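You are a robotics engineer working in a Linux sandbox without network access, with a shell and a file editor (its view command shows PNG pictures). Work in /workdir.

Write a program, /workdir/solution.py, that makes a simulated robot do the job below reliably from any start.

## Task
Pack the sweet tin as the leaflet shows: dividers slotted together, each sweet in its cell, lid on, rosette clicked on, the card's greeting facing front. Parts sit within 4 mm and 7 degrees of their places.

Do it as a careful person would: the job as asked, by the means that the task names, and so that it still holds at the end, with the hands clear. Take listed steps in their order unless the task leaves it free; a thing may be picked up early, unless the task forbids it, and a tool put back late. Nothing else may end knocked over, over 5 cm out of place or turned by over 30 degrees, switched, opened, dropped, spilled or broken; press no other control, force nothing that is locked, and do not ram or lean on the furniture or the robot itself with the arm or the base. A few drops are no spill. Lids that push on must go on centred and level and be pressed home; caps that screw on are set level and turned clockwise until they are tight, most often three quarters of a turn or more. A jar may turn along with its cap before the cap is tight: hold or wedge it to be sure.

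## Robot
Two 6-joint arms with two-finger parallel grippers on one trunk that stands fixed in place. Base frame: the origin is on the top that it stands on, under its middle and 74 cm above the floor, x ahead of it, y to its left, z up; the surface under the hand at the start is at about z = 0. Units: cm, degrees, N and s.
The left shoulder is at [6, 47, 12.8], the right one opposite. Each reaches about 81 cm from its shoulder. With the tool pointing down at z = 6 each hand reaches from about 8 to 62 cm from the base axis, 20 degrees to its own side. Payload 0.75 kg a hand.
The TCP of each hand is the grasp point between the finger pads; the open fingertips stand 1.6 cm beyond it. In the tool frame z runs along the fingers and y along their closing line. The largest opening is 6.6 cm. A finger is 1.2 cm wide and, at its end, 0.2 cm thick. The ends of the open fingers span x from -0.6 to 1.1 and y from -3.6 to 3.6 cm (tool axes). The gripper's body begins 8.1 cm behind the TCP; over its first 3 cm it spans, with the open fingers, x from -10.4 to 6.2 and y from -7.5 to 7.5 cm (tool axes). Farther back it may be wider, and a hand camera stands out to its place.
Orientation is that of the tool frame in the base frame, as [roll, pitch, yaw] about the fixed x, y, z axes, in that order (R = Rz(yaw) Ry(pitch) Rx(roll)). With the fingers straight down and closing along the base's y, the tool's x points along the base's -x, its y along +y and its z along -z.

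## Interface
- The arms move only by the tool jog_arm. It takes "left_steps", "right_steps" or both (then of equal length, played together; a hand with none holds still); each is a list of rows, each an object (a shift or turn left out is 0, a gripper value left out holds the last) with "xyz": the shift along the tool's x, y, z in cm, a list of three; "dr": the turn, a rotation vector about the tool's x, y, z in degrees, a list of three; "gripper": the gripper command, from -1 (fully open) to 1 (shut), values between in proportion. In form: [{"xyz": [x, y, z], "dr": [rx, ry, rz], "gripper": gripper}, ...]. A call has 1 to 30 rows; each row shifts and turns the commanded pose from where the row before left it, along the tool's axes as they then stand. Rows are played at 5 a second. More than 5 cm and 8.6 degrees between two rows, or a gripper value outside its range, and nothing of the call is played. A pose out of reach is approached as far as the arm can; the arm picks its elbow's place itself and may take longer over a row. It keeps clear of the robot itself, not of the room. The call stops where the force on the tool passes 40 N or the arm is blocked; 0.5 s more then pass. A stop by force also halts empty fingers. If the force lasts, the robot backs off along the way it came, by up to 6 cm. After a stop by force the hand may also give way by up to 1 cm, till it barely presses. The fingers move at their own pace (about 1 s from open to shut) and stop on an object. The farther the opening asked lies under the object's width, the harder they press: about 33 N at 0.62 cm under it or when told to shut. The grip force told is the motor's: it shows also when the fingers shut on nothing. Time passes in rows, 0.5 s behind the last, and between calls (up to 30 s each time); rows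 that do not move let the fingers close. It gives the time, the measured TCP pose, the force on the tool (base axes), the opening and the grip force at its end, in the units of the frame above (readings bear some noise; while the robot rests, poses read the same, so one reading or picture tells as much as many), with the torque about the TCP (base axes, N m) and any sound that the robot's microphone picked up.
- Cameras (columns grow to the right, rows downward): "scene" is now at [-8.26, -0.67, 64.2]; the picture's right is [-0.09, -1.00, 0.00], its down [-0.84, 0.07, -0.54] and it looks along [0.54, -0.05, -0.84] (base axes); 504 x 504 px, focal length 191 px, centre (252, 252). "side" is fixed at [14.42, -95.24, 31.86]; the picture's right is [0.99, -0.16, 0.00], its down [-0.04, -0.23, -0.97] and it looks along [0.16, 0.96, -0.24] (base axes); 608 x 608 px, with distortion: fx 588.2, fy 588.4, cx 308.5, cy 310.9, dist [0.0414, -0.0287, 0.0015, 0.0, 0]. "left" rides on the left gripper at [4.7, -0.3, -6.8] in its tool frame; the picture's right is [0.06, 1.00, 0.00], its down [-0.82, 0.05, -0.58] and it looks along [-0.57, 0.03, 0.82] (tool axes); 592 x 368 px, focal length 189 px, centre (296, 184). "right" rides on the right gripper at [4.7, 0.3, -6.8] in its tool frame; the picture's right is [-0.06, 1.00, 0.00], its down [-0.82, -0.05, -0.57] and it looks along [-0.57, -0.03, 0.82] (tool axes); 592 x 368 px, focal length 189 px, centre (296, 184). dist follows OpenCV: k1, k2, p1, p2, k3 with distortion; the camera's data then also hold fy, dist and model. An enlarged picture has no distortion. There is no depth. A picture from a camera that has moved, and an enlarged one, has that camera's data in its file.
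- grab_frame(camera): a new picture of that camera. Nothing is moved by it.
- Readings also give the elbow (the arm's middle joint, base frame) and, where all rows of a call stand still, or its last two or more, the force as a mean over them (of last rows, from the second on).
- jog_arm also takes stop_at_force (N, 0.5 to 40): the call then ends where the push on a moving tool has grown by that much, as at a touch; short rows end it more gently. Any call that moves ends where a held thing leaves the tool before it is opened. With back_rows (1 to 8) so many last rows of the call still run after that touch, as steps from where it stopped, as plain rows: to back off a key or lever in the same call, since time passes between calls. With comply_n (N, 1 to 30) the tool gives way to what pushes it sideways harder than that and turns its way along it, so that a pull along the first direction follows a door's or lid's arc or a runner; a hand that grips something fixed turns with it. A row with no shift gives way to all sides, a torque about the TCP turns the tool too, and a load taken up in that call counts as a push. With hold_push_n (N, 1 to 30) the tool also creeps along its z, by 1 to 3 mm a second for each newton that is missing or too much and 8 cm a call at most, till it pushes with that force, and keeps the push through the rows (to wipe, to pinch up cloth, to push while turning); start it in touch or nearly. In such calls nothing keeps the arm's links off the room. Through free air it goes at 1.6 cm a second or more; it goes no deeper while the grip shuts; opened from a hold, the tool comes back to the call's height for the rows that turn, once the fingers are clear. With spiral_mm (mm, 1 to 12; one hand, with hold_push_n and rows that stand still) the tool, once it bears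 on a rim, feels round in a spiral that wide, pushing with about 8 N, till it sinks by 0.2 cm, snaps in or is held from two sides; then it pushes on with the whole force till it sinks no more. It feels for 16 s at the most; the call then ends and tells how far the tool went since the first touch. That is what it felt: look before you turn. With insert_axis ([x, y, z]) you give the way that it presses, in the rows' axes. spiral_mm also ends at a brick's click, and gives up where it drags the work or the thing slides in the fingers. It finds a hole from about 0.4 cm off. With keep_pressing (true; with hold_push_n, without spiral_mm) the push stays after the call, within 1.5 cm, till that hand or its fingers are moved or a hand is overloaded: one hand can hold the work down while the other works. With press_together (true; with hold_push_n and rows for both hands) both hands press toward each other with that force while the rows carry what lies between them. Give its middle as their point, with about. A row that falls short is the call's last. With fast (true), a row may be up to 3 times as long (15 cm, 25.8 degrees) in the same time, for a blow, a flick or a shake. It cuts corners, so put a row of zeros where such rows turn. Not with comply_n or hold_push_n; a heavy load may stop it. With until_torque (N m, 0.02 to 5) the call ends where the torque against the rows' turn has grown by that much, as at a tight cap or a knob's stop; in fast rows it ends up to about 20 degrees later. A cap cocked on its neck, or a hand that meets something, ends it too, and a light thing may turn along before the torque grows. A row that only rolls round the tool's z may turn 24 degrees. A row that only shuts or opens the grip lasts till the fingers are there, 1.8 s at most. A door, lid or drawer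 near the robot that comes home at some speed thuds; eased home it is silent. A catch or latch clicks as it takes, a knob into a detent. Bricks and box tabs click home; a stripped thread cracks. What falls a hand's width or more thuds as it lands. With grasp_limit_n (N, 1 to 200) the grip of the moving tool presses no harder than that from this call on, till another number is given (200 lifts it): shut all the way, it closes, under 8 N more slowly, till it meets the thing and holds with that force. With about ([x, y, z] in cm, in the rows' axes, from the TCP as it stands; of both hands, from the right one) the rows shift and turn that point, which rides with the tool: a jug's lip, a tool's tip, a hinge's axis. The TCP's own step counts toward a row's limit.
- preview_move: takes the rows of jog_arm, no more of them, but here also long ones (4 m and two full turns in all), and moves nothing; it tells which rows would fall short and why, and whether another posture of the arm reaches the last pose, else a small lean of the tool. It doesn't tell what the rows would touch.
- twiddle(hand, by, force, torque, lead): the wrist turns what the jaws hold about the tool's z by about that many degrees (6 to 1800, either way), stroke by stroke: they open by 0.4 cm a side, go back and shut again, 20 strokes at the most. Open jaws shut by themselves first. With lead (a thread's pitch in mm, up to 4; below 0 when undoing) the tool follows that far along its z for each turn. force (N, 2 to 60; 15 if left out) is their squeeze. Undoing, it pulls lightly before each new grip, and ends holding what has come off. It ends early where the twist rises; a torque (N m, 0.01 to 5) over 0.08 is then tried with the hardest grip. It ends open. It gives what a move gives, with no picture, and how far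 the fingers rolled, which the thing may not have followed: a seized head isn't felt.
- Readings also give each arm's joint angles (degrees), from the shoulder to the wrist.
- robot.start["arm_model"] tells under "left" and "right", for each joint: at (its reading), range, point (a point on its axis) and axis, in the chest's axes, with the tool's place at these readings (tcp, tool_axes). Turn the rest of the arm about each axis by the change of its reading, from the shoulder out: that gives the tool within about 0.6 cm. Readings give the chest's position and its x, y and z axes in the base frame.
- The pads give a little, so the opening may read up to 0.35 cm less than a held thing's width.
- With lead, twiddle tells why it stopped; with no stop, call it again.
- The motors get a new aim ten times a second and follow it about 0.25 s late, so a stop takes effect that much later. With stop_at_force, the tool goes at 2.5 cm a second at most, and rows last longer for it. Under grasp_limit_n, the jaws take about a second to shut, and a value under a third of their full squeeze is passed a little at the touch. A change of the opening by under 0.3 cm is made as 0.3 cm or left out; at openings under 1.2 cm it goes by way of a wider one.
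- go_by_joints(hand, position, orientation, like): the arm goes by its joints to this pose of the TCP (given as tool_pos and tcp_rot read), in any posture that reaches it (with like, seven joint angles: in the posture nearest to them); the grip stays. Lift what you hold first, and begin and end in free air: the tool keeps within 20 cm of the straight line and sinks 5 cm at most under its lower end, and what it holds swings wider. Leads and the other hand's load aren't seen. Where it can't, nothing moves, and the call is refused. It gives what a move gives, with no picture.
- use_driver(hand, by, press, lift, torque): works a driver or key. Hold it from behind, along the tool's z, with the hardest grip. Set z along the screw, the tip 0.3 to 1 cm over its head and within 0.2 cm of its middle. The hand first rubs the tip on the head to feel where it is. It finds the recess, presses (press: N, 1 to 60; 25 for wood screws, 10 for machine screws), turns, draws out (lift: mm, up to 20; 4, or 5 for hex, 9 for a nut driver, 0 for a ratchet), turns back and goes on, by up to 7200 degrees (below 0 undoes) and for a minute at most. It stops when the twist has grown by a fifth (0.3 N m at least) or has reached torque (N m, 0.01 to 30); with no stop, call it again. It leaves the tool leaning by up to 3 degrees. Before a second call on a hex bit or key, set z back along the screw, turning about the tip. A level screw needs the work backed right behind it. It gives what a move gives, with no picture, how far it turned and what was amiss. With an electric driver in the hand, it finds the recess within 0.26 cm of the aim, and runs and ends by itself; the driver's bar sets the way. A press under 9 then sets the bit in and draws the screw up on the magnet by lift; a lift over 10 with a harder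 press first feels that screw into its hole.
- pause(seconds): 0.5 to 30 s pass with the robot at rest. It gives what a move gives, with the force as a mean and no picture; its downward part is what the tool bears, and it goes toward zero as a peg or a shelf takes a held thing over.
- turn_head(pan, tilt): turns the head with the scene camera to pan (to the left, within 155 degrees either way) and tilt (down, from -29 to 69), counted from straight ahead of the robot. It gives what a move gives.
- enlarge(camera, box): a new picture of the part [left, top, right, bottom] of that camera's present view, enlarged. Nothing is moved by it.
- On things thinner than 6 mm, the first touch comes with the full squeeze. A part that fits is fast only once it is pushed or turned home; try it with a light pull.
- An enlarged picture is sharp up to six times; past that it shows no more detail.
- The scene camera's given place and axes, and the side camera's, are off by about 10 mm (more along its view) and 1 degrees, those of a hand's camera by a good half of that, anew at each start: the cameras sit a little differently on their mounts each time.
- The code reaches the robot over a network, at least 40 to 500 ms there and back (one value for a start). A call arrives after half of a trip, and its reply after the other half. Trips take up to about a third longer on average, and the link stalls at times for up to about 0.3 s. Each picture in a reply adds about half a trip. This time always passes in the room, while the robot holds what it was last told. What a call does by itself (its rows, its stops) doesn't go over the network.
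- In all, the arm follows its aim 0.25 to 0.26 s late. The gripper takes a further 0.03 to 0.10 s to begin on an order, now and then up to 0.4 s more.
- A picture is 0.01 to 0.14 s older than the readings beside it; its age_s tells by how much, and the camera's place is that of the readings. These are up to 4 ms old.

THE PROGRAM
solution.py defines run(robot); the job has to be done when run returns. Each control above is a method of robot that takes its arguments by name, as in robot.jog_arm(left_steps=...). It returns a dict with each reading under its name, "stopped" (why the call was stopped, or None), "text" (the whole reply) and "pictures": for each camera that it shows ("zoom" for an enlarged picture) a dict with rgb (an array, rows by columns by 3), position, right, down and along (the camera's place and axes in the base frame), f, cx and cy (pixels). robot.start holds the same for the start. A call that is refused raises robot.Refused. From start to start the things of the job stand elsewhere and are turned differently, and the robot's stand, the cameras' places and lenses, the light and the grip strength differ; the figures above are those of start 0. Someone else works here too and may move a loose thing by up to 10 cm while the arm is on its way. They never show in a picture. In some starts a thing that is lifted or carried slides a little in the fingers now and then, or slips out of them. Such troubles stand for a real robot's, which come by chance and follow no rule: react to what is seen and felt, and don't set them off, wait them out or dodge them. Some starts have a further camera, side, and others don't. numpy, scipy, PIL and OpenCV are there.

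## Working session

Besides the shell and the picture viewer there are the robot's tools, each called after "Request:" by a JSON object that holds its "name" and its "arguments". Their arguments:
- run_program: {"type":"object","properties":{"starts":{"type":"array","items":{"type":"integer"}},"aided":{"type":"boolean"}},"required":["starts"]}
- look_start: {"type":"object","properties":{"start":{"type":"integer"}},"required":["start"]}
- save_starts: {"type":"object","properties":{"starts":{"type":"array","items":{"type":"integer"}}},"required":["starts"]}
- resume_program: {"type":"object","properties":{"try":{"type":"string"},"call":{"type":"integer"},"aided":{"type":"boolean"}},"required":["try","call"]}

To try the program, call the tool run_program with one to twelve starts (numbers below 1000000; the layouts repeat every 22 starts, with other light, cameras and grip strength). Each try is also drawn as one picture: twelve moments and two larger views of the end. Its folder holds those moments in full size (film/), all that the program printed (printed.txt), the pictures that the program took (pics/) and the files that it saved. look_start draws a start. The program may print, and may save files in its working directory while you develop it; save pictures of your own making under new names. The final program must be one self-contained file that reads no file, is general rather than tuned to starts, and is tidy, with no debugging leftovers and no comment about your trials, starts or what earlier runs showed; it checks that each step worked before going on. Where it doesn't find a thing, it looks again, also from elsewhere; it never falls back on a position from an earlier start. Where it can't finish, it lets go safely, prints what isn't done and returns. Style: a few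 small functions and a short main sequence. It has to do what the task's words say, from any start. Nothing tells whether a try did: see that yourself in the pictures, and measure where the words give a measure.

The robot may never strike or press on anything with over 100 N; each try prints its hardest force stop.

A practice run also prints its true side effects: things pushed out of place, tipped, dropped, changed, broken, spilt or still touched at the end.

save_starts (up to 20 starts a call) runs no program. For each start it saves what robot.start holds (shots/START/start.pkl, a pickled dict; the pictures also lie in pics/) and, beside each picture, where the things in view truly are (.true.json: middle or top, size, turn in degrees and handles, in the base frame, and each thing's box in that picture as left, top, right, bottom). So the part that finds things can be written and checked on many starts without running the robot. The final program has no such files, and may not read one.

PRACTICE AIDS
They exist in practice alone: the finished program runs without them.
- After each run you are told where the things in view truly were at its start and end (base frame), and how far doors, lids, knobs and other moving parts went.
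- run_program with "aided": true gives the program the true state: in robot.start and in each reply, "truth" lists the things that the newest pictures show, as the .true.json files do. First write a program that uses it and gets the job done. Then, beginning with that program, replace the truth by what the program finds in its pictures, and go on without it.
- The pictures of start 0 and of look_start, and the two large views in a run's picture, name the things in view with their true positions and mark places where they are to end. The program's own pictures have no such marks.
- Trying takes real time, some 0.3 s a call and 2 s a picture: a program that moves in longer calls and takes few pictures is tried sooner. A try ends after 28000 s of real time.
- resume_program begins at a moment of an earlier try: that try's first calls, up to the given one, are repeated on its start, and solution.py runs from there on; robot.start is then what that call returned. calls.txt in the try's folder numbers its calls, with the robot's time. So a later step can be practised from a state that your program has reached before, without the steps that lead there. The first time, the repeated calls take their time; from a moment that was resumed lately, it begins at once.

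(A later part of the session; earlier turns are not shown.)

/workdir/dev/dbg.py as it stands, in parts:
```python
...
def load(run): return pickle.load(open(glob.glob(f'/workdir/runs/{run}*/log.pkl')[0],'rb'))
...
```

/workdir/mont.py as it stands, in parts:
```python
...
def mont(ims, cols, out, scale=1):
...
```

```bash
cd /workdir; cat src/e_cameras.py src/f_bench.py src/g_job.py
```

```text
# ---------------------------------------------------------------- cameras and their calibration

class Camera:
    """The head's camera or, with arm, that hand's."""

    def __init__(self, robot, arm=None):
        self.robot, self.arm, self.name = robot, arm, arm.side if arm else 'scene'
        self.levelling, self.gains, self.wide = np.eye(4), np.ones(3), None

    def view(self, picture):
        place, arm = read_place(picture), self.arm
        if arm is None:
            return View(picture, self.levelling @ place, self.gains)
        q = arm.inverse(pose(*-arm.camera_bias) @ place @ inv(MOUNTS[arm.side]), arm.q)
        arm.q = arm.q if q is None else q
        return View(picture, arm.tool @ arm.mount, self.gains)

    def look(self):
        self.wide = self.view(self.robot.grab_frame(camera=self.name)['pictures'][self.name])
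        return self.wide

    def balance(self, view, tin):
        """Sets the colour gains by the cream floor of the empty tin."""
        floor = apply(tin, box(np.arange(-8, 8, 0.5), np.arange(-5, 5, 0.5), [TIN.floor]))
        rgb = view.colours(view.pixels(floor[None]))[0] / self.gains
        rgb = rgb[(rgb.min(1) > 90) & (rgb.max(1) < 248)]
        if len(rgb) > 30:
            self.gains = np.array([1.01, 1, 0.895]) / np.median(rgb / rgb[:, 1:2], 0)

    def zoom(self, points):
        """An enlarged picture that takes in these points, as they lay in the last wide one."""
        pixels, size = self.wide.pixels(points), self.wide.size
        low, high = np.clip(pixels.min(0), 0, size), np.clip(pixels.max(0), 0, size)
        span = np.round(size * np.clip(((high - low) / size).max(), 1 / 6, 0.9))
        corner = np.clip(np.round((low + high - span) / 2), 0, size - span)
        reply = self.robot.enlarge(camera=self.name, box=np.r_[corner, corner + span].astype(int).tolist())
        return self.view(reply['pictures']['zoom'])

    def study(self, thing, T):
        """A wide picture, and enlarged ones of the thing's fine parts."""
        return [self.look()] + [self.zoom(apply(T, detail)) for detail in thing.details]

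    def zoom_on(self, thing, T, margin=2.):
        corners = np.vstack(thing.parts(np.zeros(3)))
        return self.zoom(apply(T, box(*np.c_[corners.min(0) - margin, corners.max(0) + margin])))


def best_fit(views, thing, guesses, spread, slack=1., covers=()):
    fits = [Fit(views, thing, guess, spread, slack, covers) for guess in guesses]
    return max(fits, key=lambda fit: fit.quality * min(fit.seen, 40), default=None)


def on_table(T):
    return pose(T[0, 3], T[1, 3], rz=heading(T))


def fit_mount(arm):
    """Finds how the camera sits on the hand from the outline of the fingers."""
    fingers, tool = Fingers(arm.grip(4.3)), np.eye(4)
    views = [arm.camera.look(), arm.camera.zoom(apply(arm.tool, box([-1, 3], [-5, 5], [-1, 2])))]
    for view in views:
        view.place = MOUNTS[arm.side]
    guesses = [tool] + [pose(*0.6 * step) for step in np.r_[np.eye(3), -np.eye(3)]]
    fit = best_fit(views, fingers, guesses, (0.5, 0.5, 0.5, 0.12, 0.12, 0.12))
    if fit.quality < 0.7:
        raise Trouble('the %s fingers are not to be made out' % arm.side)
    arm.mount = arm.mount_by_fingers = inv(fit.pose) @ MOUNTS[arm.side]


def fit_joint_offsets(arm, tin, sightings):
    """Sets the arm's base and joint offsets so that it sees the tin where it is, from every posture."""

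    def misses(x):
        arm.base = pose(*arm.shoulder) @ pose(x[0], x[1], x[2], rz=x[3]) @ pose(*-arm.shoulder)
        arm.offsets, arm.mount = np.r_[0, x[4:9]], pose(*x[9:]) @ arm.mount_by_fingers
        return np.concatenate([twist(inv(tin) @ arm.true_pose(q) @ arm.mount @ seen) / np.hypot(doubt, floor)
                               for q, seen, doubt in sightings])

    floor = np.array([0.05, 0.05, 0.05, 0.15, 0.15, 0.15])
    spread = np.array([1.5, 1.5, 0.15, 2, 1.5, 1.5, 3, 2, 2, 0.04, 0.04, 0.04, 0.15, 0.15, 0.15])
    x = least_squares(misses, np.zeros(15), spread, 1e3)[0]
    return misses(least_squares(misses, x, spread, 4.)[0])


# ---------------------------------------------------------------- the bench

TABLE = (29, 2), (27, 52)


def bodies(things):
    return [apply(T, part) for thing, T in things for part in thing.parts(np.zeros(3))]


def apart(thing, A, B):
    """How far any corner of the thing moves between two poses."""
    corners = box(*np.outer(thing.extent, [-0.5, 0.5]) * thing.oblong, [0, thing.height])
    return norm(apply(A, corners) - apply(B, corners), axis=1).max()


class Bench:
    """The robot, its last survey of the table, and the tin with what has gone into it."""

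    def __init__(self, robot):
        self.robot, self.scene = robot, Camera(robot)
        self.arms = Arm(robot, 'left'), Arm(robot, 'right')
        self.views, self.tin, self.packed, self.loose = [], None, [], {}

    def contents(self, tin=None):
        return [(thing, (self.tin if tin is None else tin) @ place) for thing, place in self.packed]

    def survey(self):
        """Pictures the table from the head in enlarged tiles, with the arms out of the way."""
        for arm in self.arms:
            arm.park()
        self.scene.look()
        self.views = [self.scene.zoom(box([x, x + 29], [y, y + 38], [0, 4])) for x in (2, 29) for y in (-53, -17, 19)]
        self.loose = {}

    def find(self, thing):
        """Where such things stand outside the tin, going by the last survey."""
        if thing not in self.loose:
            guesses = search(self.views, thing, *TABLE, [(self.tin, np.add(TIN.extent, 1))], most=10)
            fits = [best_fit(self.views, thing, [guess @ pose(rz=turn) for turn in thing.facings],
                             (1, 1, 0.2, 0, 0, 8 * thing.oblong), 1.2) for guess in guesses]
            self.loose[thing] = [fit.pose for fit in fits if fit.quality > 0.75]
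        return self.loose[thing]

    def locate_tin(self):
        """Finds the tin with the head's camera, and levels that camera by it."""
        for arm in self.arms:
            arm.park()
        wide = self.scene.look()
        for guess in search([wide], TIN, *TABLE, cell=0.3, most=3):
            if not self.packed:
                self.scene.balance(wide, guess)
            fit = Fit([self.scene.zoom_on(TIN, guess, 3)], TIN, guess, FREE, 1.5, bodies(self.contents(guess)))
            if fit.quality > 0.7:
                self.scene.levelling = on_table(fit.pose) @ inv(fit.pose) @ self.scene.levelling
                turned = self.tin is not None and abs(wrap(heading(fit.pose) - heading(self.tin))) > 90
                self.tin = on_table(fit.pose) @ pose(rz=180 * turned)
                return
        raise Trouble('the tin is not to be seen')

    def sight_tin(self, views, held=()):
        """The tin's pose as a hand's camera has it."""
        fit = Fit(views, TIN, self.tin, (0.3, 0.3, 0.1, 0.3, 0.3, 0.7), 1., bodies([*self.contents(), *held]))
        if fit.quality < 0.6:
            raise Trouble('the tin is not where it was')
        self.tin = on_table(fit.pose)
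        return fit.pose


def calibrate(bench, arm, stations):
    """Learns the arm's joint offsets by looking at the tin from stations about it; gives the views."""
    (x, y), s, sightings, views = bench.tin[:2, 3], arm.sign, [], []
    arm.grip(FULL_OPENING)
    for dx, dy, z, yaw, tilt in stations:
        T = hand(x + dx, y + dy * s, z, yaw * s, tilt)
        if arm.reaches(T):
            arm.travel(T, 9)
            views.append(arm.camera.look())
            fit = Fit(views[-1:], TIN, bench.tin, FREE, 1.5 if sightings else 3., bodies(bench.contents()))
            if fit.quality > 0.6:
                arm.camera.balance(views[-1], fit.pose)
                sightings.append((arm.q, inv(views[-1].place) @ fit.pose, fit.doubt))
                misses = fit_joint_offsets(arm, bench.tin, sightings)
    if len(sightings) < 0.6 * len(views) or not views or np.std(misses) > 2.5:
        raise Trouble('the %s hand does not see the tin where it should be' % arm.side)
    print('calibrated', arm.side, len(sightings), np.std(misses).round(2), arm.offsets.round(2), twist(arm.base).round(2))
    return views


def berth(bench):
    """A free place for the tin, square to the robot, where both hands reach all over it."""
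    points, _ = colour_map([], None, (21, 0), (14, 26), 0, 0.2)
    rgb = np.max([view.colours(view.pixels(points)) for view in bench.views], 0)
    tint = cv2.blur(rgb / (rgb[..., 1:2] + 1), (3, 3))
    own = (abs(apply(inv(bench.tin), points)[..., :2]) < np.divide(TIN.extent, 2) + 0.2).all(-1)
    own |= (abs(apply(inv(bench.tin), points - [2.5, 0, 0])[..., :2]) < np.divide(TIN.extent, 2) + 0.2).all(-1)
    taken = (abs(tint - np.median(tint[~own], 0)).max(-1) > 0.08) & ~own
    taken = points[cv2.morphologyEx(taken.astype(np.uint8), cv2.MORPH_OPEN, np.ones((5, 5))) > 0]
    places = [pose(20, y, rz=90 * round(heading(bench.tin) / 90)) for y in np.arange(-8, 10, 0.2)]
    room = [(abs(apply(inv(T), taken)[:, :2]) - np.divide(TIN.extent, 2)).max(1).min(initial=1.) for T in places]
    return places[np.argmax([gap - 0.05 * abs(T[1, 3] - 2) for gap, T in zip(room, places)])]


def drag_tin(bench, goal):
    """Takes the tin by the middle of a wall and slides it to goal."""
    arm = min(bench.arms, key=lambda arm: norm(arm.shoulder - bench.tin[:3, 3]))
    if not arm.calibrated:
        calibrate(bench, arm, [(-12, 8, 14, -50, 0), (-8, 8, 13, -90, 0), (-10, 14, 12, -60, 0)])
    walls = [pose(rz=90 * k) @ pose(x=(TIN.extent[k % 2] - TIN.wall) / 2) for k in range(4)]
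    grasps = [wall @ hand(0, 0, TIN.height + 0.4, yaw) for wall in walls for yaw in (-90, 90)]
    grasp = min(grasps, key=lambda G: arm.effort(bench.tin @ G) + arm.effort(goal @ G) + 0.1 * (bench.tin @ G)[0, 3])
    take(bench, arm, TIN, bench.tin, grasp)
    start = on_table(arm.tool @ inv(grasp))
    for share in (0.3, 0.65, 1):
        arm.move(start @ pose(*share * twist(inv(start) @ goal)) @ grasp, 1.5, 0.3 if share == 1 else None)
    bench.tin = on_table(arm.tool @ inv(grasp))
    let_go(arm, TIN.opening)


# ---------------------------------------------------------------- taking and putting

PADS = (0.41, 0, 1.1)


class Load:
    """A thing in a hand: its pose in the tool's frame, and the tool's pose when it was taken."""

    def __init__(self, thing, held, origin):
        self.thing, self.held, self.origin = thing, held, origin


def sight(arm, thing, T, covers=(), slack=1.5):
    """The pose of a thing that stands about at T, as the hand's camera has it."""
    views = arm.camera.study(thing, T)
    spread = (1, 1, 0.3, 0, 0, 4 * thing.oblong)
    fit = Fit(views, thing, T, spread, slack, covers)
    if fit.quality < 0.6 or fit.seen < 20:
        raise Trouble('the %s is not where it was' % thing.name)
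    return fit.pose


def take(bench, arm, thing, T, grasp):
    """Steers the hand down to the thing by sight and grips it; gives its pose in the hand."""
    arm.grip(thing.opening)
    clear = thing.height - apply(grasp, [0, 0, 1.6])[2] + 0.7
    arm.travel(raised(T @ grasp, clear + 2.5), 9)
    for height in (clear, 0):
        for _ in range(4):
            before, T = T, sight(arm, thing, T)
            if height or apart(thing, before, T) < 0.4:
                break
            arm.move(raised(T @ grasp, clear), 2., 0.15)
        arm.move(raised(T @ grasp, height), 2. if height else 0.7, 0.15)
    T = sight(arm, thing, T, slack=0.6)
    width = arm.grip(0, thing.squeeze)
    print('took', thing.name, width, twist(inv(T @ grasp) @ arm.tool).round(2))
    if not thing.width - 0.4 < width < thing.width + 0.3:
        raise Trouble('the fingers did not close on the %s' % thing.name)
    arm.load = Load(thing, inv(arm.tool) @ T, arm.tool)


def let_go(arm, gap):
    """Opens the fingers by that much and draws them up."""
    arm.load = None
    arm.grip(min(arm.opening + gap, FULL_OPENING))
    arm.rise(4.)


def crowding(tool, fingers, things):
    """A cost that grows as the fingers, with the tool at that pose, come near those things."""
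    gap = min(thing.distance(apply(inv(T) @ tool, fingers)).min() for thing, T in things)
    return 15 * max(0, 0.35 - gap) ** 2


def plan(bench, thing, sources, place):
    """The easiest way from one of the sources to the place: arm, source, grasp and goal in the tin."""
    inside = [(TIN, bench.tin), *bench.contents()]
    around = inside + [(other, T) for other, poses in bench.loose.items() for T in poses]

    def rank(arm, grasp, poses, opening, things):
        fingers, ranked = Fingers(opening).corners(), []
        for T in poses:
            cost = arm.effort(raised(T @ grasp, thing.heights[0]))
            if cost < 100:
                near = [(other, P) for other, P in things if other is TIN or 1 < norm((P - T)[:2, 3]) < 14]
                ranked.append((cost + crowding(T @ grasp, fingers, near), T))
        return sorted(ranked, key=lambda entry: entry[0])[:3]

    options = []
    for arm in bench.arms:
        for grasp in thing.grasps:
            picks = rank(arm, grasp, [T @ pose(rz=turn) for T in sources for turn in thing.turns], thing.opening, around)
            puts = rank(arm, grasp, [bench.tin @ place @ pose(rz=turn) for turn in thing.turns],
                        thing.width + thing.release, inside)
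            options += [(a + b + norm(grasp[:2, 2]), arm, T, grasp, P) for a, T in picks for b, P in puts]
    for cost, arm, T, grasp, P in sorted(options, key=lambda option: option[0])[:24]:
        if all(arm.reaches(raised(Q @ grasp, thing.heights[0]), Q @ grasp) for Q in (T, P)):
            print('plan', thing.name, arm.side, round(cost, 2), twist(T), twist(P), twist(pose(ry=180) @ grasp)[4])
            return arm, T, grasp, inv(bench.tin) @ P
    raise Trouble('no hand can bring the %s to its place' % thing.name)


def put(bench, arm, thing, held, goal):
    """Lowers the held thing to its goal in stages, lining it up by sight at each."""
    tin, stage = bench.tin, 0
    arm.move(raised(arm.tool, 2.), 0.7)
    arm.travel(raised(tin @ goal, thing.heights[0] + 0.4) @ inv(held), arm.tool[2, 3] + 3.5)
    for _ in range(12):
        views = arm.camera.study(thing, arm.tool @ held)
        tin = bench.sight_tin(views[:1], [(thing, arm.tool @ held)])
        fit = Fit(views, thing, arm.tool @ held, thing.play, 0.8, bodies(bench.contents(tin)) * thing.blends_in, apply(inv(held), PADS))
        held = inv(arm.tool) @ fit.pose
        miss = twist(inv(raised(tin @ goal, thing.heights[stage])) @ fit.pose)
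        print('stage', stage, 'miss', miss, 'held', twist(pose(ry=180) @ held))
        stage += apart(thing, fit.pose, raised(tin @ goal, thing.heights[stage])) < 2 * thing.tolerance
        arm.move(raised(tin @ goal, (*thing.heights, thing.drop)[stage]) @ inv(held), 0.6, 0.7 * thing.tolerance)
        if stage == len(thing.heights):
            return
    raise Trouble('the %s does not line up' % thing.name)


def inspect(bench, arm, thing, goal):
    """Where in the tin the thing has come to rest."""
    if thing.lookout is not None:
        arm.grip(FULL_OPENING)
        arm.move(min((bench.tin @ goal @ pose(rz=turn) @ thing.lookout for turn in thing.turns), key=arm.effort))
    views = arm.camera.study(thing, bench.tin @ goal)
    tin = bench.sight_tin(views[:1], [(thing, bench.tin @ goal)])
    fit = Fit(views, thing, tin @ goal, (0.3, 0.3, 0.1, 0, thing.oblong, thing.oblong), 1., bodies(bench.contents(tin)) * thing.blends_in)
    print('inspect', thing.name, twist(inv(tin @ goal) @ fit.pose))
    return inv(tin) @ fit.pose
```

```bash
cd /workdir; cat dev/dbg.py dev/base.py dev/exp.py solution.py build.py
```

```text
from sol import *
import pickle, json, glob, sys
sys.path.insert(0,'/workdir')
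from mont import mont
np.set_printoptions(precision=2,suppress=True,linewidth=180)
def bgr(view,scale=1): return cv2.resize(np.clip(view.rgb[...,::-1],0,255).astype(np.uint8),None,fx=scale,fy=scale,interpolation=cv2.INTER_CUBIC)
def dot(im,p,c,scale,r=1): cv2.circle(im,tuple(np.round((p+.5)*scale-.5).astype(int).tolist()),r,c,-1)
def draw(view,fit=None,scale=1,im=None):
    if im is None: im=bgr(view,scale)
    k=0
    for v,P,N,l,_ in getattr(fit,'edges',[]):
        r=fit.misses[k:k+len(P)]; k+=len(P)
        if v is view:
            for p,e in zip(view.pixels(apply(fit.pose,P)),r): dot(im,p,(0,255,0) if abs(e)<.6 else (255,255,0) if e>0 else (255,0,255),scale,0 if scale<2 else 1)
    return im
def draw_model(view,thing,T,scale=1,im=None,c=(255,0,0)):
    if im is None: im=bgr(view,scale)
    P,N=outline(view,thing.parts((inv(T)@view.place)[:3,3]),T)
    for p in view.pixels(apply(T,P)): dot(im,p,c,scale,0 if scale<2 else 1)
    return im
def truth(n):
    T={}
    for f in glob.glob(f'/workdir/shots/{n%22}/pics/*.true.json'):
        for t in json.load(open(f))['things']: T[(t['name'],tuple(t['centre']))]=t
    return list(T.values())
def load(run): return pickle.load(open(glob.glob(f'/workdir/runs/{run}*/log.pkl')[0],'rb'))
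def scene_views(n):
    log=load(f'007_start{n}'); P=[list(r['pictures'].values())[0] for k,_,r,_ in log if k in('grab_frame','enlarge')]
    S=Camera(None); V=[S.view(p) for p in P]
    c=search(V[:1],TIN,(30,0),(22,25),cell=.3); S.balance(V[0],c[0]); V=[S.view(p) for p in P]
    f=Fit(V[1:],TIN,c[0],FREE,1.5); S.levelling=on_table(f.pose)@inv(f.pose)
    return [S.view(p) for p in P],on_table(f.pose),f
def sdf(view,parts,T,px):
    out=[]
    for p in parts:
        c=in_front(apply(inv(view.place)@T,p))
        if len(c)<3: continue
        a=view.project(c); a=a[cv2.convexHull(a.astype(np.float32),returnPoints=False)[:,0]]
        d=np.roll(a,-1,0)-a; n=d[:,::-1]*[1,-1]/(norm(d,axis=1)[:,None]+1e-9)
        out.append((px@n.T-(a*n).sum(1)).max(1))
    return np.min(out,0)
def shape_fit(groups,make,p0,spread,rounds=4,slack=.6,ps=.3):
    """groups: list of [views, pose]"""
    p0=np.array(p0,float); p=p0.copy(); n=len(p); T0=[g[1] for g in groups]; X=np.zeros((len(groups),6))
    for it in range(rounds):
        th=make(*p); data=[]; fits=[]
        for g,(V,T) in enumerate(groups):
            T=T0[g]@pose(*X[g]); f=Fit(V,th,T,np.zeros(6),slack); fits.append(f)
            for v in V:
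                P,N=outline(v,th.parts((inv(T)@v.place)[:3,3]),T); u=th.shows(P,(inv(T)@v.place)[:3,3]); P,N=P[u],N[u]
                if len(P)==0: continue
                px=v.pixels(apply(T,P)); off,_=find_edges(v,px,N,th,max(3,int(slack/2**it*v.f/norm((inv(T)@v.place)[:3,3])))); ok=np.isfinite(off)
                data.append((g,v,(px+N*off[:,None])[ok]))
        def fun(z):
            th=make(*(p0+z[:n])); return np.concatenate([sdf(v,th.parts((inv(T0[g])@v.place)[:3,3]),T0[g]@pose(*z[n+6*g:n+6*g+6]),px) for g,v,px in data])
        z,A=least_squares(fun,np.r_[p-p0,X.ravel()],np.r_[np.ones(n)*ps,np.tile(np.maximum(spread,1e-3),len(groups))],max(1.5,8/2**it),4)
        p=p0+z[:n]; X=z[n:].reshape(-1,6); r=fun(z)
    print('shape',np.round(p,3).tolist(),len(r),(abs(r)<1.5).mean().round(2),r[abs(r)<1.5].std().round(2))
    return make(*p),[T@pose(*x) for T,x in zip(T0,X)]
def mosaics():
    for d in sorted(glob.glob('/workdir/runs/014_*')+glob.glob('/workdir/runs/007_*'),key=lambda d:int(d.split('start')[1])):
        log=pickle.load(open(d+'/log.pkl','rb'))
        yield int(d.split('start')[1]),[list(r['pictures'].values())[0] for k,_,r,_ in log if k in('grab_frame','enlarge')],d
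import sol, os
TR={'n':0,'on':True}
def trace():
    init=sol.Fit.__init__
    def new(self,views,thing,guess,spread,slack=1.,covers=(),pivot=(0,0,0)):
        init(self,views,thing,guess,spread,slack,covers,pivot)
        if len(views)<=3 and TR['on'] and not isinstance(thing,Fingers):
            TR['n']+=1; os.makedirs('fits',exist_ok=True)
            print(f"  #{TR['n']} {thing.name} q{self.quality:.2f} n{self.seen} d",twist(inv(guess)@self.pose))
            pickle.dump(([ (v.rgb.round().clip(0,255).astype(np.uint8),v.f,v.centre,v.place) for v in views],thing.name,guess,spread,slack,list(covers),pivot),open(f"fits/{TR['n']}.pkl",'wb'))
    sol.Fit.__init__=new
def things(): return {t.name:t for t in (TIN,LID,CARD,LONG,SHORT,ROSETTE,*SWEETS.values())}
def refit(run,k):
    V,name,guess,spread,slack,covers,P=pickle.load(open(glob.glob(f'/workdir/runs/{run}*/fits/{k}.pkl')[0],'rb'))
    V=[View({'rgb':a,'f':f,'cx':c[0]+.5,'cy':c[1]+.5},p) for a,f,c,p in V]
    return V,things()[name],guess,spread,slack,covers,P
def show(run,ks,cols=3,scale=1,out='/workdir/v/a.png'):
    ims=[]
    for k in ks:
        a=refit(run,k); f=Fit(*a)
        for v in a[0]:
            im=draw_model(v,a[1],f.pose,scale); im=draw(v,f,scale,im); cv2.putText(im,f'{k} q{f.quality:.2f}',(5,15),0,.5,(0,255,255)); ims.append(im)
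    mont(ims,cols,out)
def save_state(robot,bench,tag,**extra):
    objs=[bench,bench.scene,*bench.arms,*[a.camera for a in bench.arms]]
    for o in objs: o.robot=None
    pickle.dump((bench,extra,TR['n']),open(f'state_{tag}.pkl','wb'))
    for o in objs: o.robot=robot
    print('STATE',tag,'call',len(robot.log)-1+TR.get('base',0))
def load_state(robot,run,tag,call=0):
    TR['base']=call
    bench,extra,n=pickle.load(open(glob.glob(f'/workdir/runs/{run}*/state_{tag}.pkl')[0],'rb'))
    for o in [bench,bench.scene,*bench.arms,*[a.camera for a in bench.arms]]: o.robot=robot
    T=things(); bench.packed=[(T[t.name],p) for t,p in bench.packed]; bench.loose={T[t.name]:v for t,v in bench.loose.items()}
    for a in bench.arms: a.load=getattr(a,'load',None); a.command=None; a.calibrated=True
    return bench
def basin(run,k,amp,n=10,spread=None,slack=None):
    V,th,g,sp,sl,cv,pv=refit(run,k); rng=np.random.default_rng(0)
    sp=sp if spread is None else spread; sl=slack or sl
    f0=Fit(V,th,g,sp,sl,cv,pv); print(k,th.name,'q%.2f'%f0.quality,f0.seen,twist(inv(g)@f0.pose),f0.doubt)
    F=[Fit(V,th,f0.pose@pose(*rng.uniform(-1,1,6)*amp),sp,sl,cv,pv) for _ in range(n)]
    print('   ',' '.join(f'{f.quality*100:.0f}:{apart(th,f.pose,f0.pose):.2f}' for f in F))
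import numpy as np, cv2, pickle
from scipy.spatial.transform import Rotation as Rot
def pose(p=(0,0,0), R=None):
    T=np.eye(4); T[:3,3]=p
    if R is not None: T[:3,:3]=R
    return T
def rotv(v): return Rot.from_rotvec(v).as_matrix()
def eul(e): return Rot.from_euler('xyz',e,degrees=True).as_matrix()
def down(yaw=0): return eul([180,0,180+yaw])
inv=np.linalg.inv
def vec(T): return np.r_[T[:3,3],Rot.from_matrix(T[:3,:3]).as_rotvec(degrees=True)]
class Kin:
    def __init__(s,start,h):
        m=start['arm_model'][h]; k=[0,1,3,4,5,6]; s.k=k
        c=np.array(start['chest position'])
        s.q0=np.radians(m['at'])[k]; s.pt=np.array(m['point'])[k]+c
        s.ax=np.array(m['axis'])[k]; s.ax/=np.linalg.norm(s.ax,axis=1)[:,None]
        s.T0=pose(np.array(m['tcp'])+c,Rot.from_matrix(np.array(m['tool_axes']).T).as_matrix())
    def fk(s,q):
        T=np.eye(4); A=[];P=[]
        for a,p,d in zip(s.ax,s.pt,q-s.q0):
            A.append(T[:3,:3]@a); P.append(T[:3,:3]@p+T[:3,3])
            R=rotv(a*d); T=T@pose(p-R@p,R)
        T=T@s.T0; A=np.array(A); P=np.array(P)
        return T,np.vstack([np.cross(A,T[:3,3]-P).T,A.T])
    def ik(s,T,q):
        q=np.array(q,float)
        for _ in range(30):
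            F,J=s.fk(q)
            e=np.r_[T[:3,3]-F[:3,3],Rot.from_matrix(T[:3,:3]@F[:3,:3].T).as_rotvec()]
            d=np.linalg.solve(J.T@J+1e-6*np.eye(6),J.T@e); q+=d*min(1,0.3/(abs(d).max()+1e-12))
            if abs(d).max()<1e-7: break
        return q
class Rec:
    def __init__(s,robot): s.r=robot; s.start=robot.start; s.Refused=robot.Refused; s.log=[('start',{},robot.start,{})]; s.note={}
    def __getattr__(s,n):
        def f(**k):
            r=getattr(s.r,n)(**k); s.log.append((n,k,r,dict(s.note))); return r
        return f
    def save(s): pickle.dump(s.log,open('log.pkl','wb'))
class Arm:
    def __init__(s,robot,h):
        s.robot=robot; s.h=h; s.kin=Kin(robot.start,h); s.r=robot.start; s.cmd=s.read()
    def read(s): return pose(s.r[s.h+'_tool_pos'],eul(s.r[s.h+'_tcp_rot']))
    def go(s,T):
        s.robot.note[s.h]=T.copy()
        s.r=s.robot.go_by_joints(hand=s.h,position=T[:3,3].tolist(),orientation=Rot.from_matrix(T[:3,:3]).as_euler('xyz',degrees=True).tolist()); s.cmd=T.copy()
    def jog(s,T,step=2.0,still=0,**kw):
        d=vec(inv(s.cmd)@T); n=int(max(1,np.ceil(np.linalg.norm(d[:3])/step),np.ceil(np.linalg.norm(d[3:])/8)))
        rows=[];A=s.cmd
        for i in range(1,n+1):
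            B=s.cmd@pose(d[:3]*i/n,rotv(np.radians(d[3:])*i/n)); v=vec(inv(A)@B); A=B
            rows.append({'xyz':v[:3].tolist(),'dr':v[3:].tolist()})
        s.robot.note[s.h]=T.copy()
        s.r=s.robot.jog_arm(**{s.h+'_steps':rows+[{}]*still},**kw); s.cmd=T.copy()
        if s.r['stopped']: print('STOP',s.r['stopped'])
    def grip(s,g,**kw):
        s.r=s.robot.jog_arm(**{s.h+'_steps':[{'gripper':g}]},**kw)
    def show(s,tag=''):
        r=s.r;h=s.h
        print(tag,r['time'],r[h+'_tool_pos'],r[h+'_tcp_rot'],r[h+'_ft_force'],r[h+'_grip_width'],r[h+'_finger_force'],r['stopped'],[l for l in r['text'].split('\n') if not l.startswith(('left','right','time','chest','head'))])
def proj(p, X):
    d=np.asarray(X,float)-p['position']; z=d@p['along']
    return np.stack([p['cx']+p['f']*(d@p['right'])/z, p['cy']+p['f']*(d@p['down'])/z],-1)
def zoom(robot,cam,p,X,w):
    u,v=proj(p,X); H,W=p['rgb'].shape[:2]; h=w*H/W
    u=min(max(u,w/2),W-w/2); v=min(max(v,h/2),H-h/2)
    return robot.enlarge(camera=cam,box=[int(u-w/2),int(v-h/2),int(u-w/2)+int(w),int(v-h/2)+int(h)])['pictures']['zoom']
def gravity(kin,q):
    T=np.eye(4); A=[];P=[]
    for a,p,d in zip(kin.ax,kin.pt,q-kin.q0):
        A.append(T[:3,:3]@a); P.append(T[:3,:3]@p+T[:3,3]); R=rotv(a*d); T=T@pose(p-R@p,R)
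    T=T@kin.T0
    masses=[(1,0.8,0.3*P[1]+0.7*P[2]),(2,0.73,0.4*P[2]+0.6*P[4]),(4,0.12,0.5*(P[4]+P[5])),(5,0.6,T[:3,:3]@[-0.7,0,-9.5]+T[:3,3])]
    return np.array([sum(-0.098*m*np.cross(A[j],c-P[j])[2] for k,m,c in masses if k>=j) for j in range(6)])
from dbg import *
def tell(arm,held,tin,tag):
    r=arm.reply; s=arm.side
    print(tag,r['time'],twist(inv(tin)@arm.tool@held),r[s+'_ft_force'],r[s+'_grip_width'],r['stopped'],[l for l in r['text'].split('\n') if not l.startswith(('left_','right_','left j','right j','time','chest','head'))])
def main(robot):
    trace()
    b=load_state(robot,'026_start1','hover',802)
    for a in b.arms: a.take(robot.jog_arm(left_steps=[{}]))
    arm=b.arms[1]; held=arm.load.held
    for h in (1.5,):
        v=[arm.camera.look()]
        f=Fit(v,LID,arm.tool@held,LID.play,.8,(),apply(inv(held),PADS)); held=inv(arm.tool)@f.pose
        tin=Fit(v,GLAZED_TIN,b.tin,(0.3, 0.3, 0.1, 0.3, 0.3, 0.7),.6,bodies([(LID,arm.tool@held)])).pose
        arm.move(tin@pose(z=3.57+h)@inv(held),.6,.07); tell(arm,held,tin,'hover')
    for h in (1.1,.7,.3,0):
        arm.move(tin@pose(z=3.57+h)@inv(held),.4); tell(arm,held,tin,h)
    arm.camera.look()
    for F in (8,16,28):
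        arm.press(F); tell(arm,held,tin,F)
    arm.camera.look()
    let_go(arm,1.8); tell(arm,held,tin,'up')
    v=[arm.camera.look()]
    f=Fit(v,LID,tin@pose(z=3.57),LID.rest,.8); print(twist(inv(tin)@f.pose))
    left=b.arms[0]
    for G in (pose(-17,0,7)@hand(0,0,0,0,-15),pose(-12,13,7)@hand(0,0,0,-60,-15)):
        if left.reaches(b.tin@G):
            left.travel(b.tin@G,10); left.camera.look(); left.camera.zoom(apply(b.tin,box([-12,-8],[5,9],[0,6])))
    b.survey()
    save_state(robot,b,'lidded')
import sys; sys.path.insert(0,'/workdir/dev')
from base import Rec
import exp
def run(robot):
    robot=Rec(robot)
    try: exp.main(robot)
    finally: robot.save()
import glob,sys
src=''.join(open(f).read() for f in sorted(glob.glob('/workdir/src/*.py')))
open('/workdir/dev/sol.py','w').write(src)
```

View /workdir/start0/pics/000_scene.png

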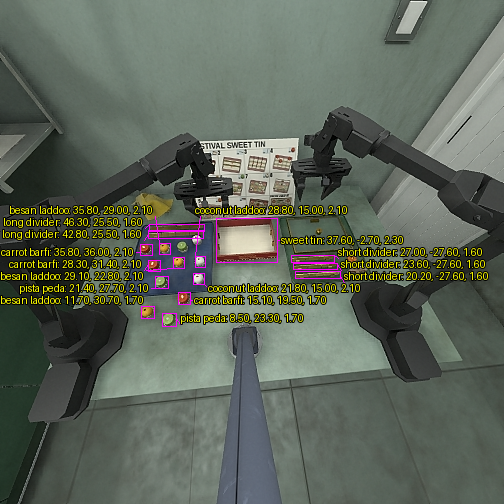

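```bash
cd /workdir; ls runs | tr '\n' ' '; ls runs/027_start1 runs/027_start1/pics | head -60; cat mont.py; ls v | head -50; df -h . | tail -1; free -g
```

```text
003_start0 003_start3 003_start6 004_start0 005_start0 006_start10 006_start7 006_start9 007_start13 007_start18 007_start2 007_start3 007_start8 007_start9 008_start0 009_start0 010_start0 011_start7 012_start14 013_start14 014_start1 014_start11 014_start12 014_start13 014_start15 014_start16 014_start17 014_start19 014_start20 014_start21 014_start4 014_start5 015_start1 015_start3 016_start1 017_start1 018_start1 019_start1 020_start1 021_start1 022_start1 023_start1 024_start1 025_start1 026_start1 027_start1 runs/027_start1:
calls.txt
film
film.png
fits
log.pkl
pics
printed.txt
solution.py
state_lidded.pkl

runs/027_start1/pics:
869_zoom.json
869_zoom.png
872_right.json
872_right.png
882_right.json
882_right.png
886_right.json
886_right.png
889_right.json
889_right.png
893_left.json
893_left.png
894_zoom.json
894_zoom.png
898_left.json
898_left.png
899_zoom.json
899_zoom.png
904_scene.json
904_scene.png
905_zoom.json
905_zoom.png
906_zoom.json
906_zoom.png
907_zoom.json
907_zoom.png
908_zoom.json
908_zoom.png
909_zoom.json
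909_zoom.png
910_zoom.json
910_zoom.png
import sys, cv2, numpy as np
def mont(ims, cols, out, scale=1):
    h=max(i.shape[0] for i in ims); w=max(i.shape[1] for i in ims)
    rows=(len(ims)+cols-1)//cols
    M=np.zeros((rows*h,cols*w,3),np.uint8)
    for k,i in enumerate(ims):
        M[(k//cols)*h:(k//cols)*h+i.shape[0],(k%cols)*w:(k%cols)*w+i.shape[1]]=i
    if scale!=1: M=cv2.resize(M,None,fx=scale,fy=scale,interpolation=cv2.INTER_AREA if scale<1 else cv2.INTER_CUBIC)
    cv2.imwrite(out,M)
a.png
b.png
left.png
right.png
/dev/vda        252G  3.9G   78G   5% /
               total        used        free      shared  buff/cache   available
Mem:               3           0           3           0           0           3
Swap:              0           0           0
```

```bash
cd /workdir; ls runs/003_start0/pics runs/007_start3/pics runs/011_start7/pics | tr '\n' ' '; cat runs/003_start0/calls.txt | head -20
```

```text
runs/003_start0/pics: 000_left.json 000_left.png 000_right.json 000_right.png 000_scene.json 000_scene.png 000_side.json 000_side.png 004_scene.json 004_scene.png 005_zoom.json 005_zoom.png 006_zoom.json 006_zoom.png 007_zoom.json 007_zoom.png 008_zoom.json 008_zoom.png 009_zoom.json 009_zoom.png 010_zoom.json 010_zoom.png  runs/007_start3/pics: 000_left.json 000_left.png 000_right.json 000_right.png 000_scene.json 000_scene.png 000_side.json 000_side.png 005_scene.json 005_scene.png 006_zoom.json 006_zoom.png 007_zoom.json 007_zoom.png 008_zoom.json 008_zoom.png 009_zoom.json 009_zoom.png 010_zoom.json 010_zoom.png 011_zoom.json 011_zoom.png  runs/011_start7/pics: 000_left.json 000_left.png 000_right.json 000_right.png 000_scene.json 000_scene.png 000_side.json 000_side.png 005_scene.json 005_scene.png 006_zoom.json 006_zoom.png 010_right.json 010_right.png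 011_zoom.json 011_zoom.png 014_right.json 014_right.png 017_right.json 017_right.png 031_scene.json 031_scene.png 032_zoom.json 032_zoom.png 036_left.json 036_left.png 037_zoom.json 037_zoom.png 040_left.json 040_left.png 043_left.json 043_left.png 046_left.json 046_left.png 048_left.json 048_left.png 053_left.json 053_left.png 061_left.json 061_left.png 062_zoom.json 062_zoom.png 067_left.json 067_left.png 068_zoom.json 068_zoom.png 074_left.json 074_left.png 075_zoom.json 075_zoom.png 080_left.json 080_left.png 081_zoom.json 081_zoom.png 086_left.json 086_left.png 087_zoom.json 087_zoom.png 092_left.json 092_left.png 093_zoom.json 093_zoom.png 099_right.json 099_right.png 100_zoom.json 100_zoom.png 104_right.json 104_right.png 106_right.json 106_right.png 109_right.json 109_right.png 111_right.json 111_right.png 115_right.json 115_right.png 121_right.json 121_right.png 122_zoom.json 122_zoom.png 126_right.json 126_right.png 127_zoom.json 127_zoom.png 132_right.json 132_right.png 133_zoom.json 133_zoom.png 138_right.json 138_right.png 139_zoom.json 139_zoom.png 143_right.json 143_right.png 144_zoom.json 144_zoom.png 149_right.json 149_right.png 150_zoom.json 150_zoom.png 155_right.json 155_right.png 156_zoom.json 156_zoom.png 160_right.json 160_right.png 161_zoom.json 161_zoom.png 166_right.json 166_right.png 167_zoom.json 167_zoom.png 171_right.json 171_right.png 172_zoom.json 172_zoom.png 177_right.json 177_right.png 178_zoom.json 178_zoom.png 182_right.json 182_right.png 183_zoom.json 183_zoom.png 187_scene.json 187_scene.png 188_zoom.json 188_zoom.png 189_zoom.json 189_zoom.png 190_zoom.json 190_zoom.png 1 1.8 s go_by_joints
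2 3.3 s go_by_joints
3 4.5 s turn_head
4 4.6 s grab_frame
5 4.8 s enlarge
6 5.0 s enlarge
7 5.1 s enlarge
8 5.3 s enlarge
9 5.4 s enlarge
10 5.6 s enlarge
```

```bash
cd /workdir; python -c "
import cv2
from mont import mont
ims=[cv2.imread(f'runs/003_start0/pics/{k:03d}_zoom.png') for k in range(5,11)]
mont(ims,3,'v/a.png')"
```

```text
(no output)
```

View /workdir/v/a.png

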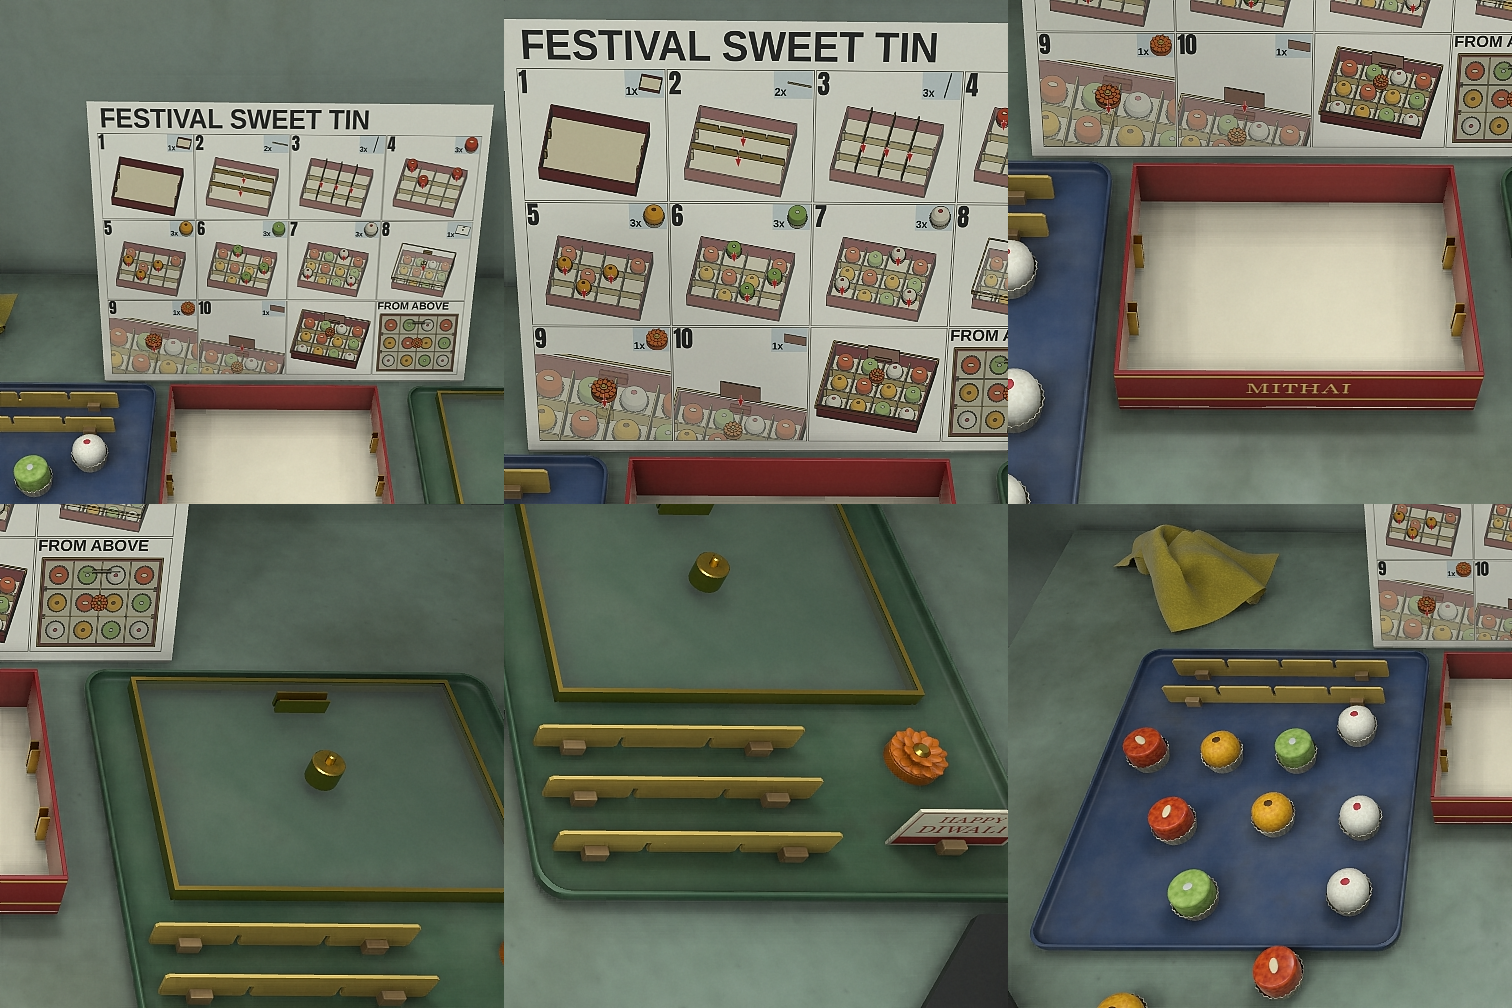

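```bash
cd /workdir; for d in runs/014_* runs/015_* runs/019* runs/024*; do echo $d $(stat -c '%y' $d/solution.py | cut -c12-19) $(stat -c '%y' $d/log.pkl | cut -c12-19) $(stat -c '%y' $d/film.png | cut -c12-19) $(ls -tr $d/pics | head -1 | xargs -I{} stat -c '%y' $d/pics/{} | cut -c12-19) $(tail -1 $d/calls.txt); done; awk '{print $4}' runs/027_start1/calls.txt | sort | uniq -c; tail -3 runs/027_start1/calls.txt
```

```text
runs/014_start1 04:24:01 04:24:12 00:00:00 00:00:00 10 11.2 s enlarge
runs/014_start11 04:24:01 04:24:10 00:00:00 00:00:00 10 9.8 s enlarge
runs/014_start12 04:24:01 04:24:10 00:00:00 00:00:00 10 8.4 s enlarge
runs/014_start13 04:23:33 04:23:41 00:00:00 00:00:00 10 7.6 s enlarge
runs/014_start15 04:23:48 04:23:57 00:00:00 00:00:00 10 8.0 s enlarge
runs/014_start16 04:23:48 04:23:58 00:00:00 00:00:00 10 11.2 s enlarge
runs/014_start17 04:23:33 04:23:42 00:00:00 00:00:00 10 8.2 s enlarge
runs/014_start19 04:23:32 04:23:42 00:00:00 00:00:00 10 9.1 s enlarge
runs/014_start20 04:23:32 04:23:43 00:00:00 00:00:00 10 9.3 s enlarge
runs/014_start21 04:23:48 04:23:57 00:00:00 00:00:00 10 7.4 s enlarge
runs/014_start4 04:23:48 04:23:58 00:00:00 00:00:00 10 8.7 s enlarge
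runs/014_start5 04:24:01 04:24:12 00:00:00 00:00:00 10 13.1 s enlarge
runs/015_start1 04:32:14 04:34:27 00:00:00 00:00:00 96 160.3 s enlarge
runs/015_start3 04:32:14 04:34:09 00:00:00 00:00:00 100 131.4 s enlarge
runs/019_start1 04:47:39 04:56:07 00:00:00 00:00:00 345 532.6 s enlarge
runs/024_start1 07:48:25 07:56:48 00:00:00 00:00:00 793 1267.7 s grab_frame
    186 enlarge
      7 go_by_joints
    171 grab_frame
    424 jog_arm
     53 preview_move
      1 turn_head
840 1349.7 s enlarge
841 1350.2 s enlarge
842 1350.8 s enlarge
```

```bash
cd /workdir; python - <<'E'
import sys; sys.path.insert(0,'dev')
from dbg import *
log=load('024_start1')
import datetime,os
for k,(n,a,r,_) in enumerate(log[:70]):
    print(k,n,r.get('time'),{x:(len(y) if isinstance(y,list) and 'steps' in x else y) for x,y in a.items()})
E
```

```text
0 start 1017.6 {}
1 jog_arm 1018.9 {'left_steps': 1}
2 jog_arm 1020.0 {'left_steps': 1}
3 go_by_joints 1021.1 {'hand': 'left', 'position': [15.213038779247128, -5.952254448838381, 10.299968420129348], 'orientation': [179.56303370061462, 5.372871051305312, 150.26656416062946], 'like': [81.7, 38.9, 0.0, 58.7, -4.5, 81.5, 52.6]}
4 jog_arm 1025.8 {'left_steps': 19}
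5 grab_frame None {'camera': 'scene'}
6 enlarge None {'camera': 'scene', 'box': [291, 217, 439, 365]}
7 enlarge None {'camera': 'scene', 'box': [177, 224, 311, 358]}
8 enlarge None {'camera': 'scene', 'box': [52, 217, 201, 366]}
9 enlarge None {'camera': 'scene', 'box': [285, 168, 401, 284]}
10 enlarge None {'camera': 'scene', 'box': [192, 173, 299, 280]}
11 enlarge None {'camera': 'scene', 'box': [92, 168, 209, 285]}
12 preview_move None {'left_steps': 4}
13 preview_move None {'left_steps': 6}
14 jog_arm 1035.2 {'left_steps': 2, 'grasp_limit_n': 200}
15 jog_arm 1038.3 {'left_steps': 11}
16 grab_frame None {'camera': 'left'}
17 enlarge None {'camera': 'left', 'box': [232, 95, 354, 171]}
18 jog_arm 1041.9 {'left_steps': 7}
19 grab_frame None {'camera': 'left'}
20 enlarge None {'camera': 'left', 'box': [222, 102, 364, 190]}
21 jog_arm 1045.8 {'left_steps': 9}
22 grab_frame None {'camera': 'left'}
23 enlarge None {'camera': 'left', 'box': [214, 109, 376, 209]}
24 jog_arm 1049.4 {'left_steps': 2, 'grasp_limit_n': 3}
25 jog_arm 1052.0 {'left_steps': 9}
26 jog_arm 1054.3 {'left_steps': 7}
27 jog_arm 1058.0 {'left_steps': 14}
28 grab_frame None {'camera': 'left'}
29 enlarge None {'camera': 'left', 'box': [214, 108, 376, 208]}
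30 jog_arm 1061.2 {'left_steps': 5}
31 jog_arm 1063.3 {'left_steps': 5}
32 jog_arm 1065.2 {'left_steps': 5}
33 grab_frame None {'camera': 'left'}
34 enlarge None {'camera': 'left', 'box': [213, 107, 376, 208]}
35 jog_arm 1069.9 {'left_steps': 12}
36 jog_arm 1071.7 {'left_steps': 5}
37 jog_arm 1073.6 {'left_steps': 5}
38 jog_arm 1075.5 {'left_steps': 5}
39 grab_frame None {'camera': 'left'}
40 enlarge None {'camera': 'left', 'box': [212, 108, 374, 209]}
41 jog_arm 1079.1 {'left_steps': 7}
42 jog_arm 1080.4 {'left_steps': 2, 'grasp_limit_n': 200}
43 jog_arm 1083.4 {'left_steps': 10}
44 grab_frame None {'camera': 'left'}
45 enlarge None {'camera': 'left', 'box': [231, 91, 356, 169]}
46 preview_move None {'left_steps': 4}
47 preview_move None {'left_steps': 2}
48 jog_arm 1087.2 {'left_steps': 2, 'grasp_limit_n': 200}
49 jog_arm 1090.4 {'left_steps': 11}
50 grab_frame None {'camera': 'left'}
51 enlarge None {'camera': 'left', 'box': [229, 77, 358, 157]}
52 jog_arm 1093.7 {'left_steps': 6}
53 grab_frame None {'camera': 'left'}
54 enlarge None {'camera': 'left', 'box': [224, 94, 365, 182]}
55 jog_arm 1097.5 {'left_steps': 8}
56 grab_frame None {'camera': 'left'}
57 enlarge None {'camera': 'left', 'box': [216, 109, 371, 205]}
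58 jog_arm 1101.7 {'left_steps': 2, 'grasp_limit_n': 3}
59 jog_arm 1104.2 {'left_steps': 8}
60 jog_arm 1106.4 {'left_steps': 7}
61 jog_arm 1109.9 {'left_steps': 12}
62 grab_frame None {'camera': 'left'}
63 enlarge None {'camera': 'left', 'box': [220, 110, 375, 207]}
64 jog_arm 1114.5 {'left_steps': 12}
65 jog_arm 1116.3 {'left_steps': 5}
66 jog_arm 1118.2 {'left_steps': 5}
67 grab_frame None {'camera': 'left'}
68 enlarge None {'camera': 'left', 'box': [214, 107, 372, 205]}
69 jog_arm 1121.8 {'left_steps': 7}
```

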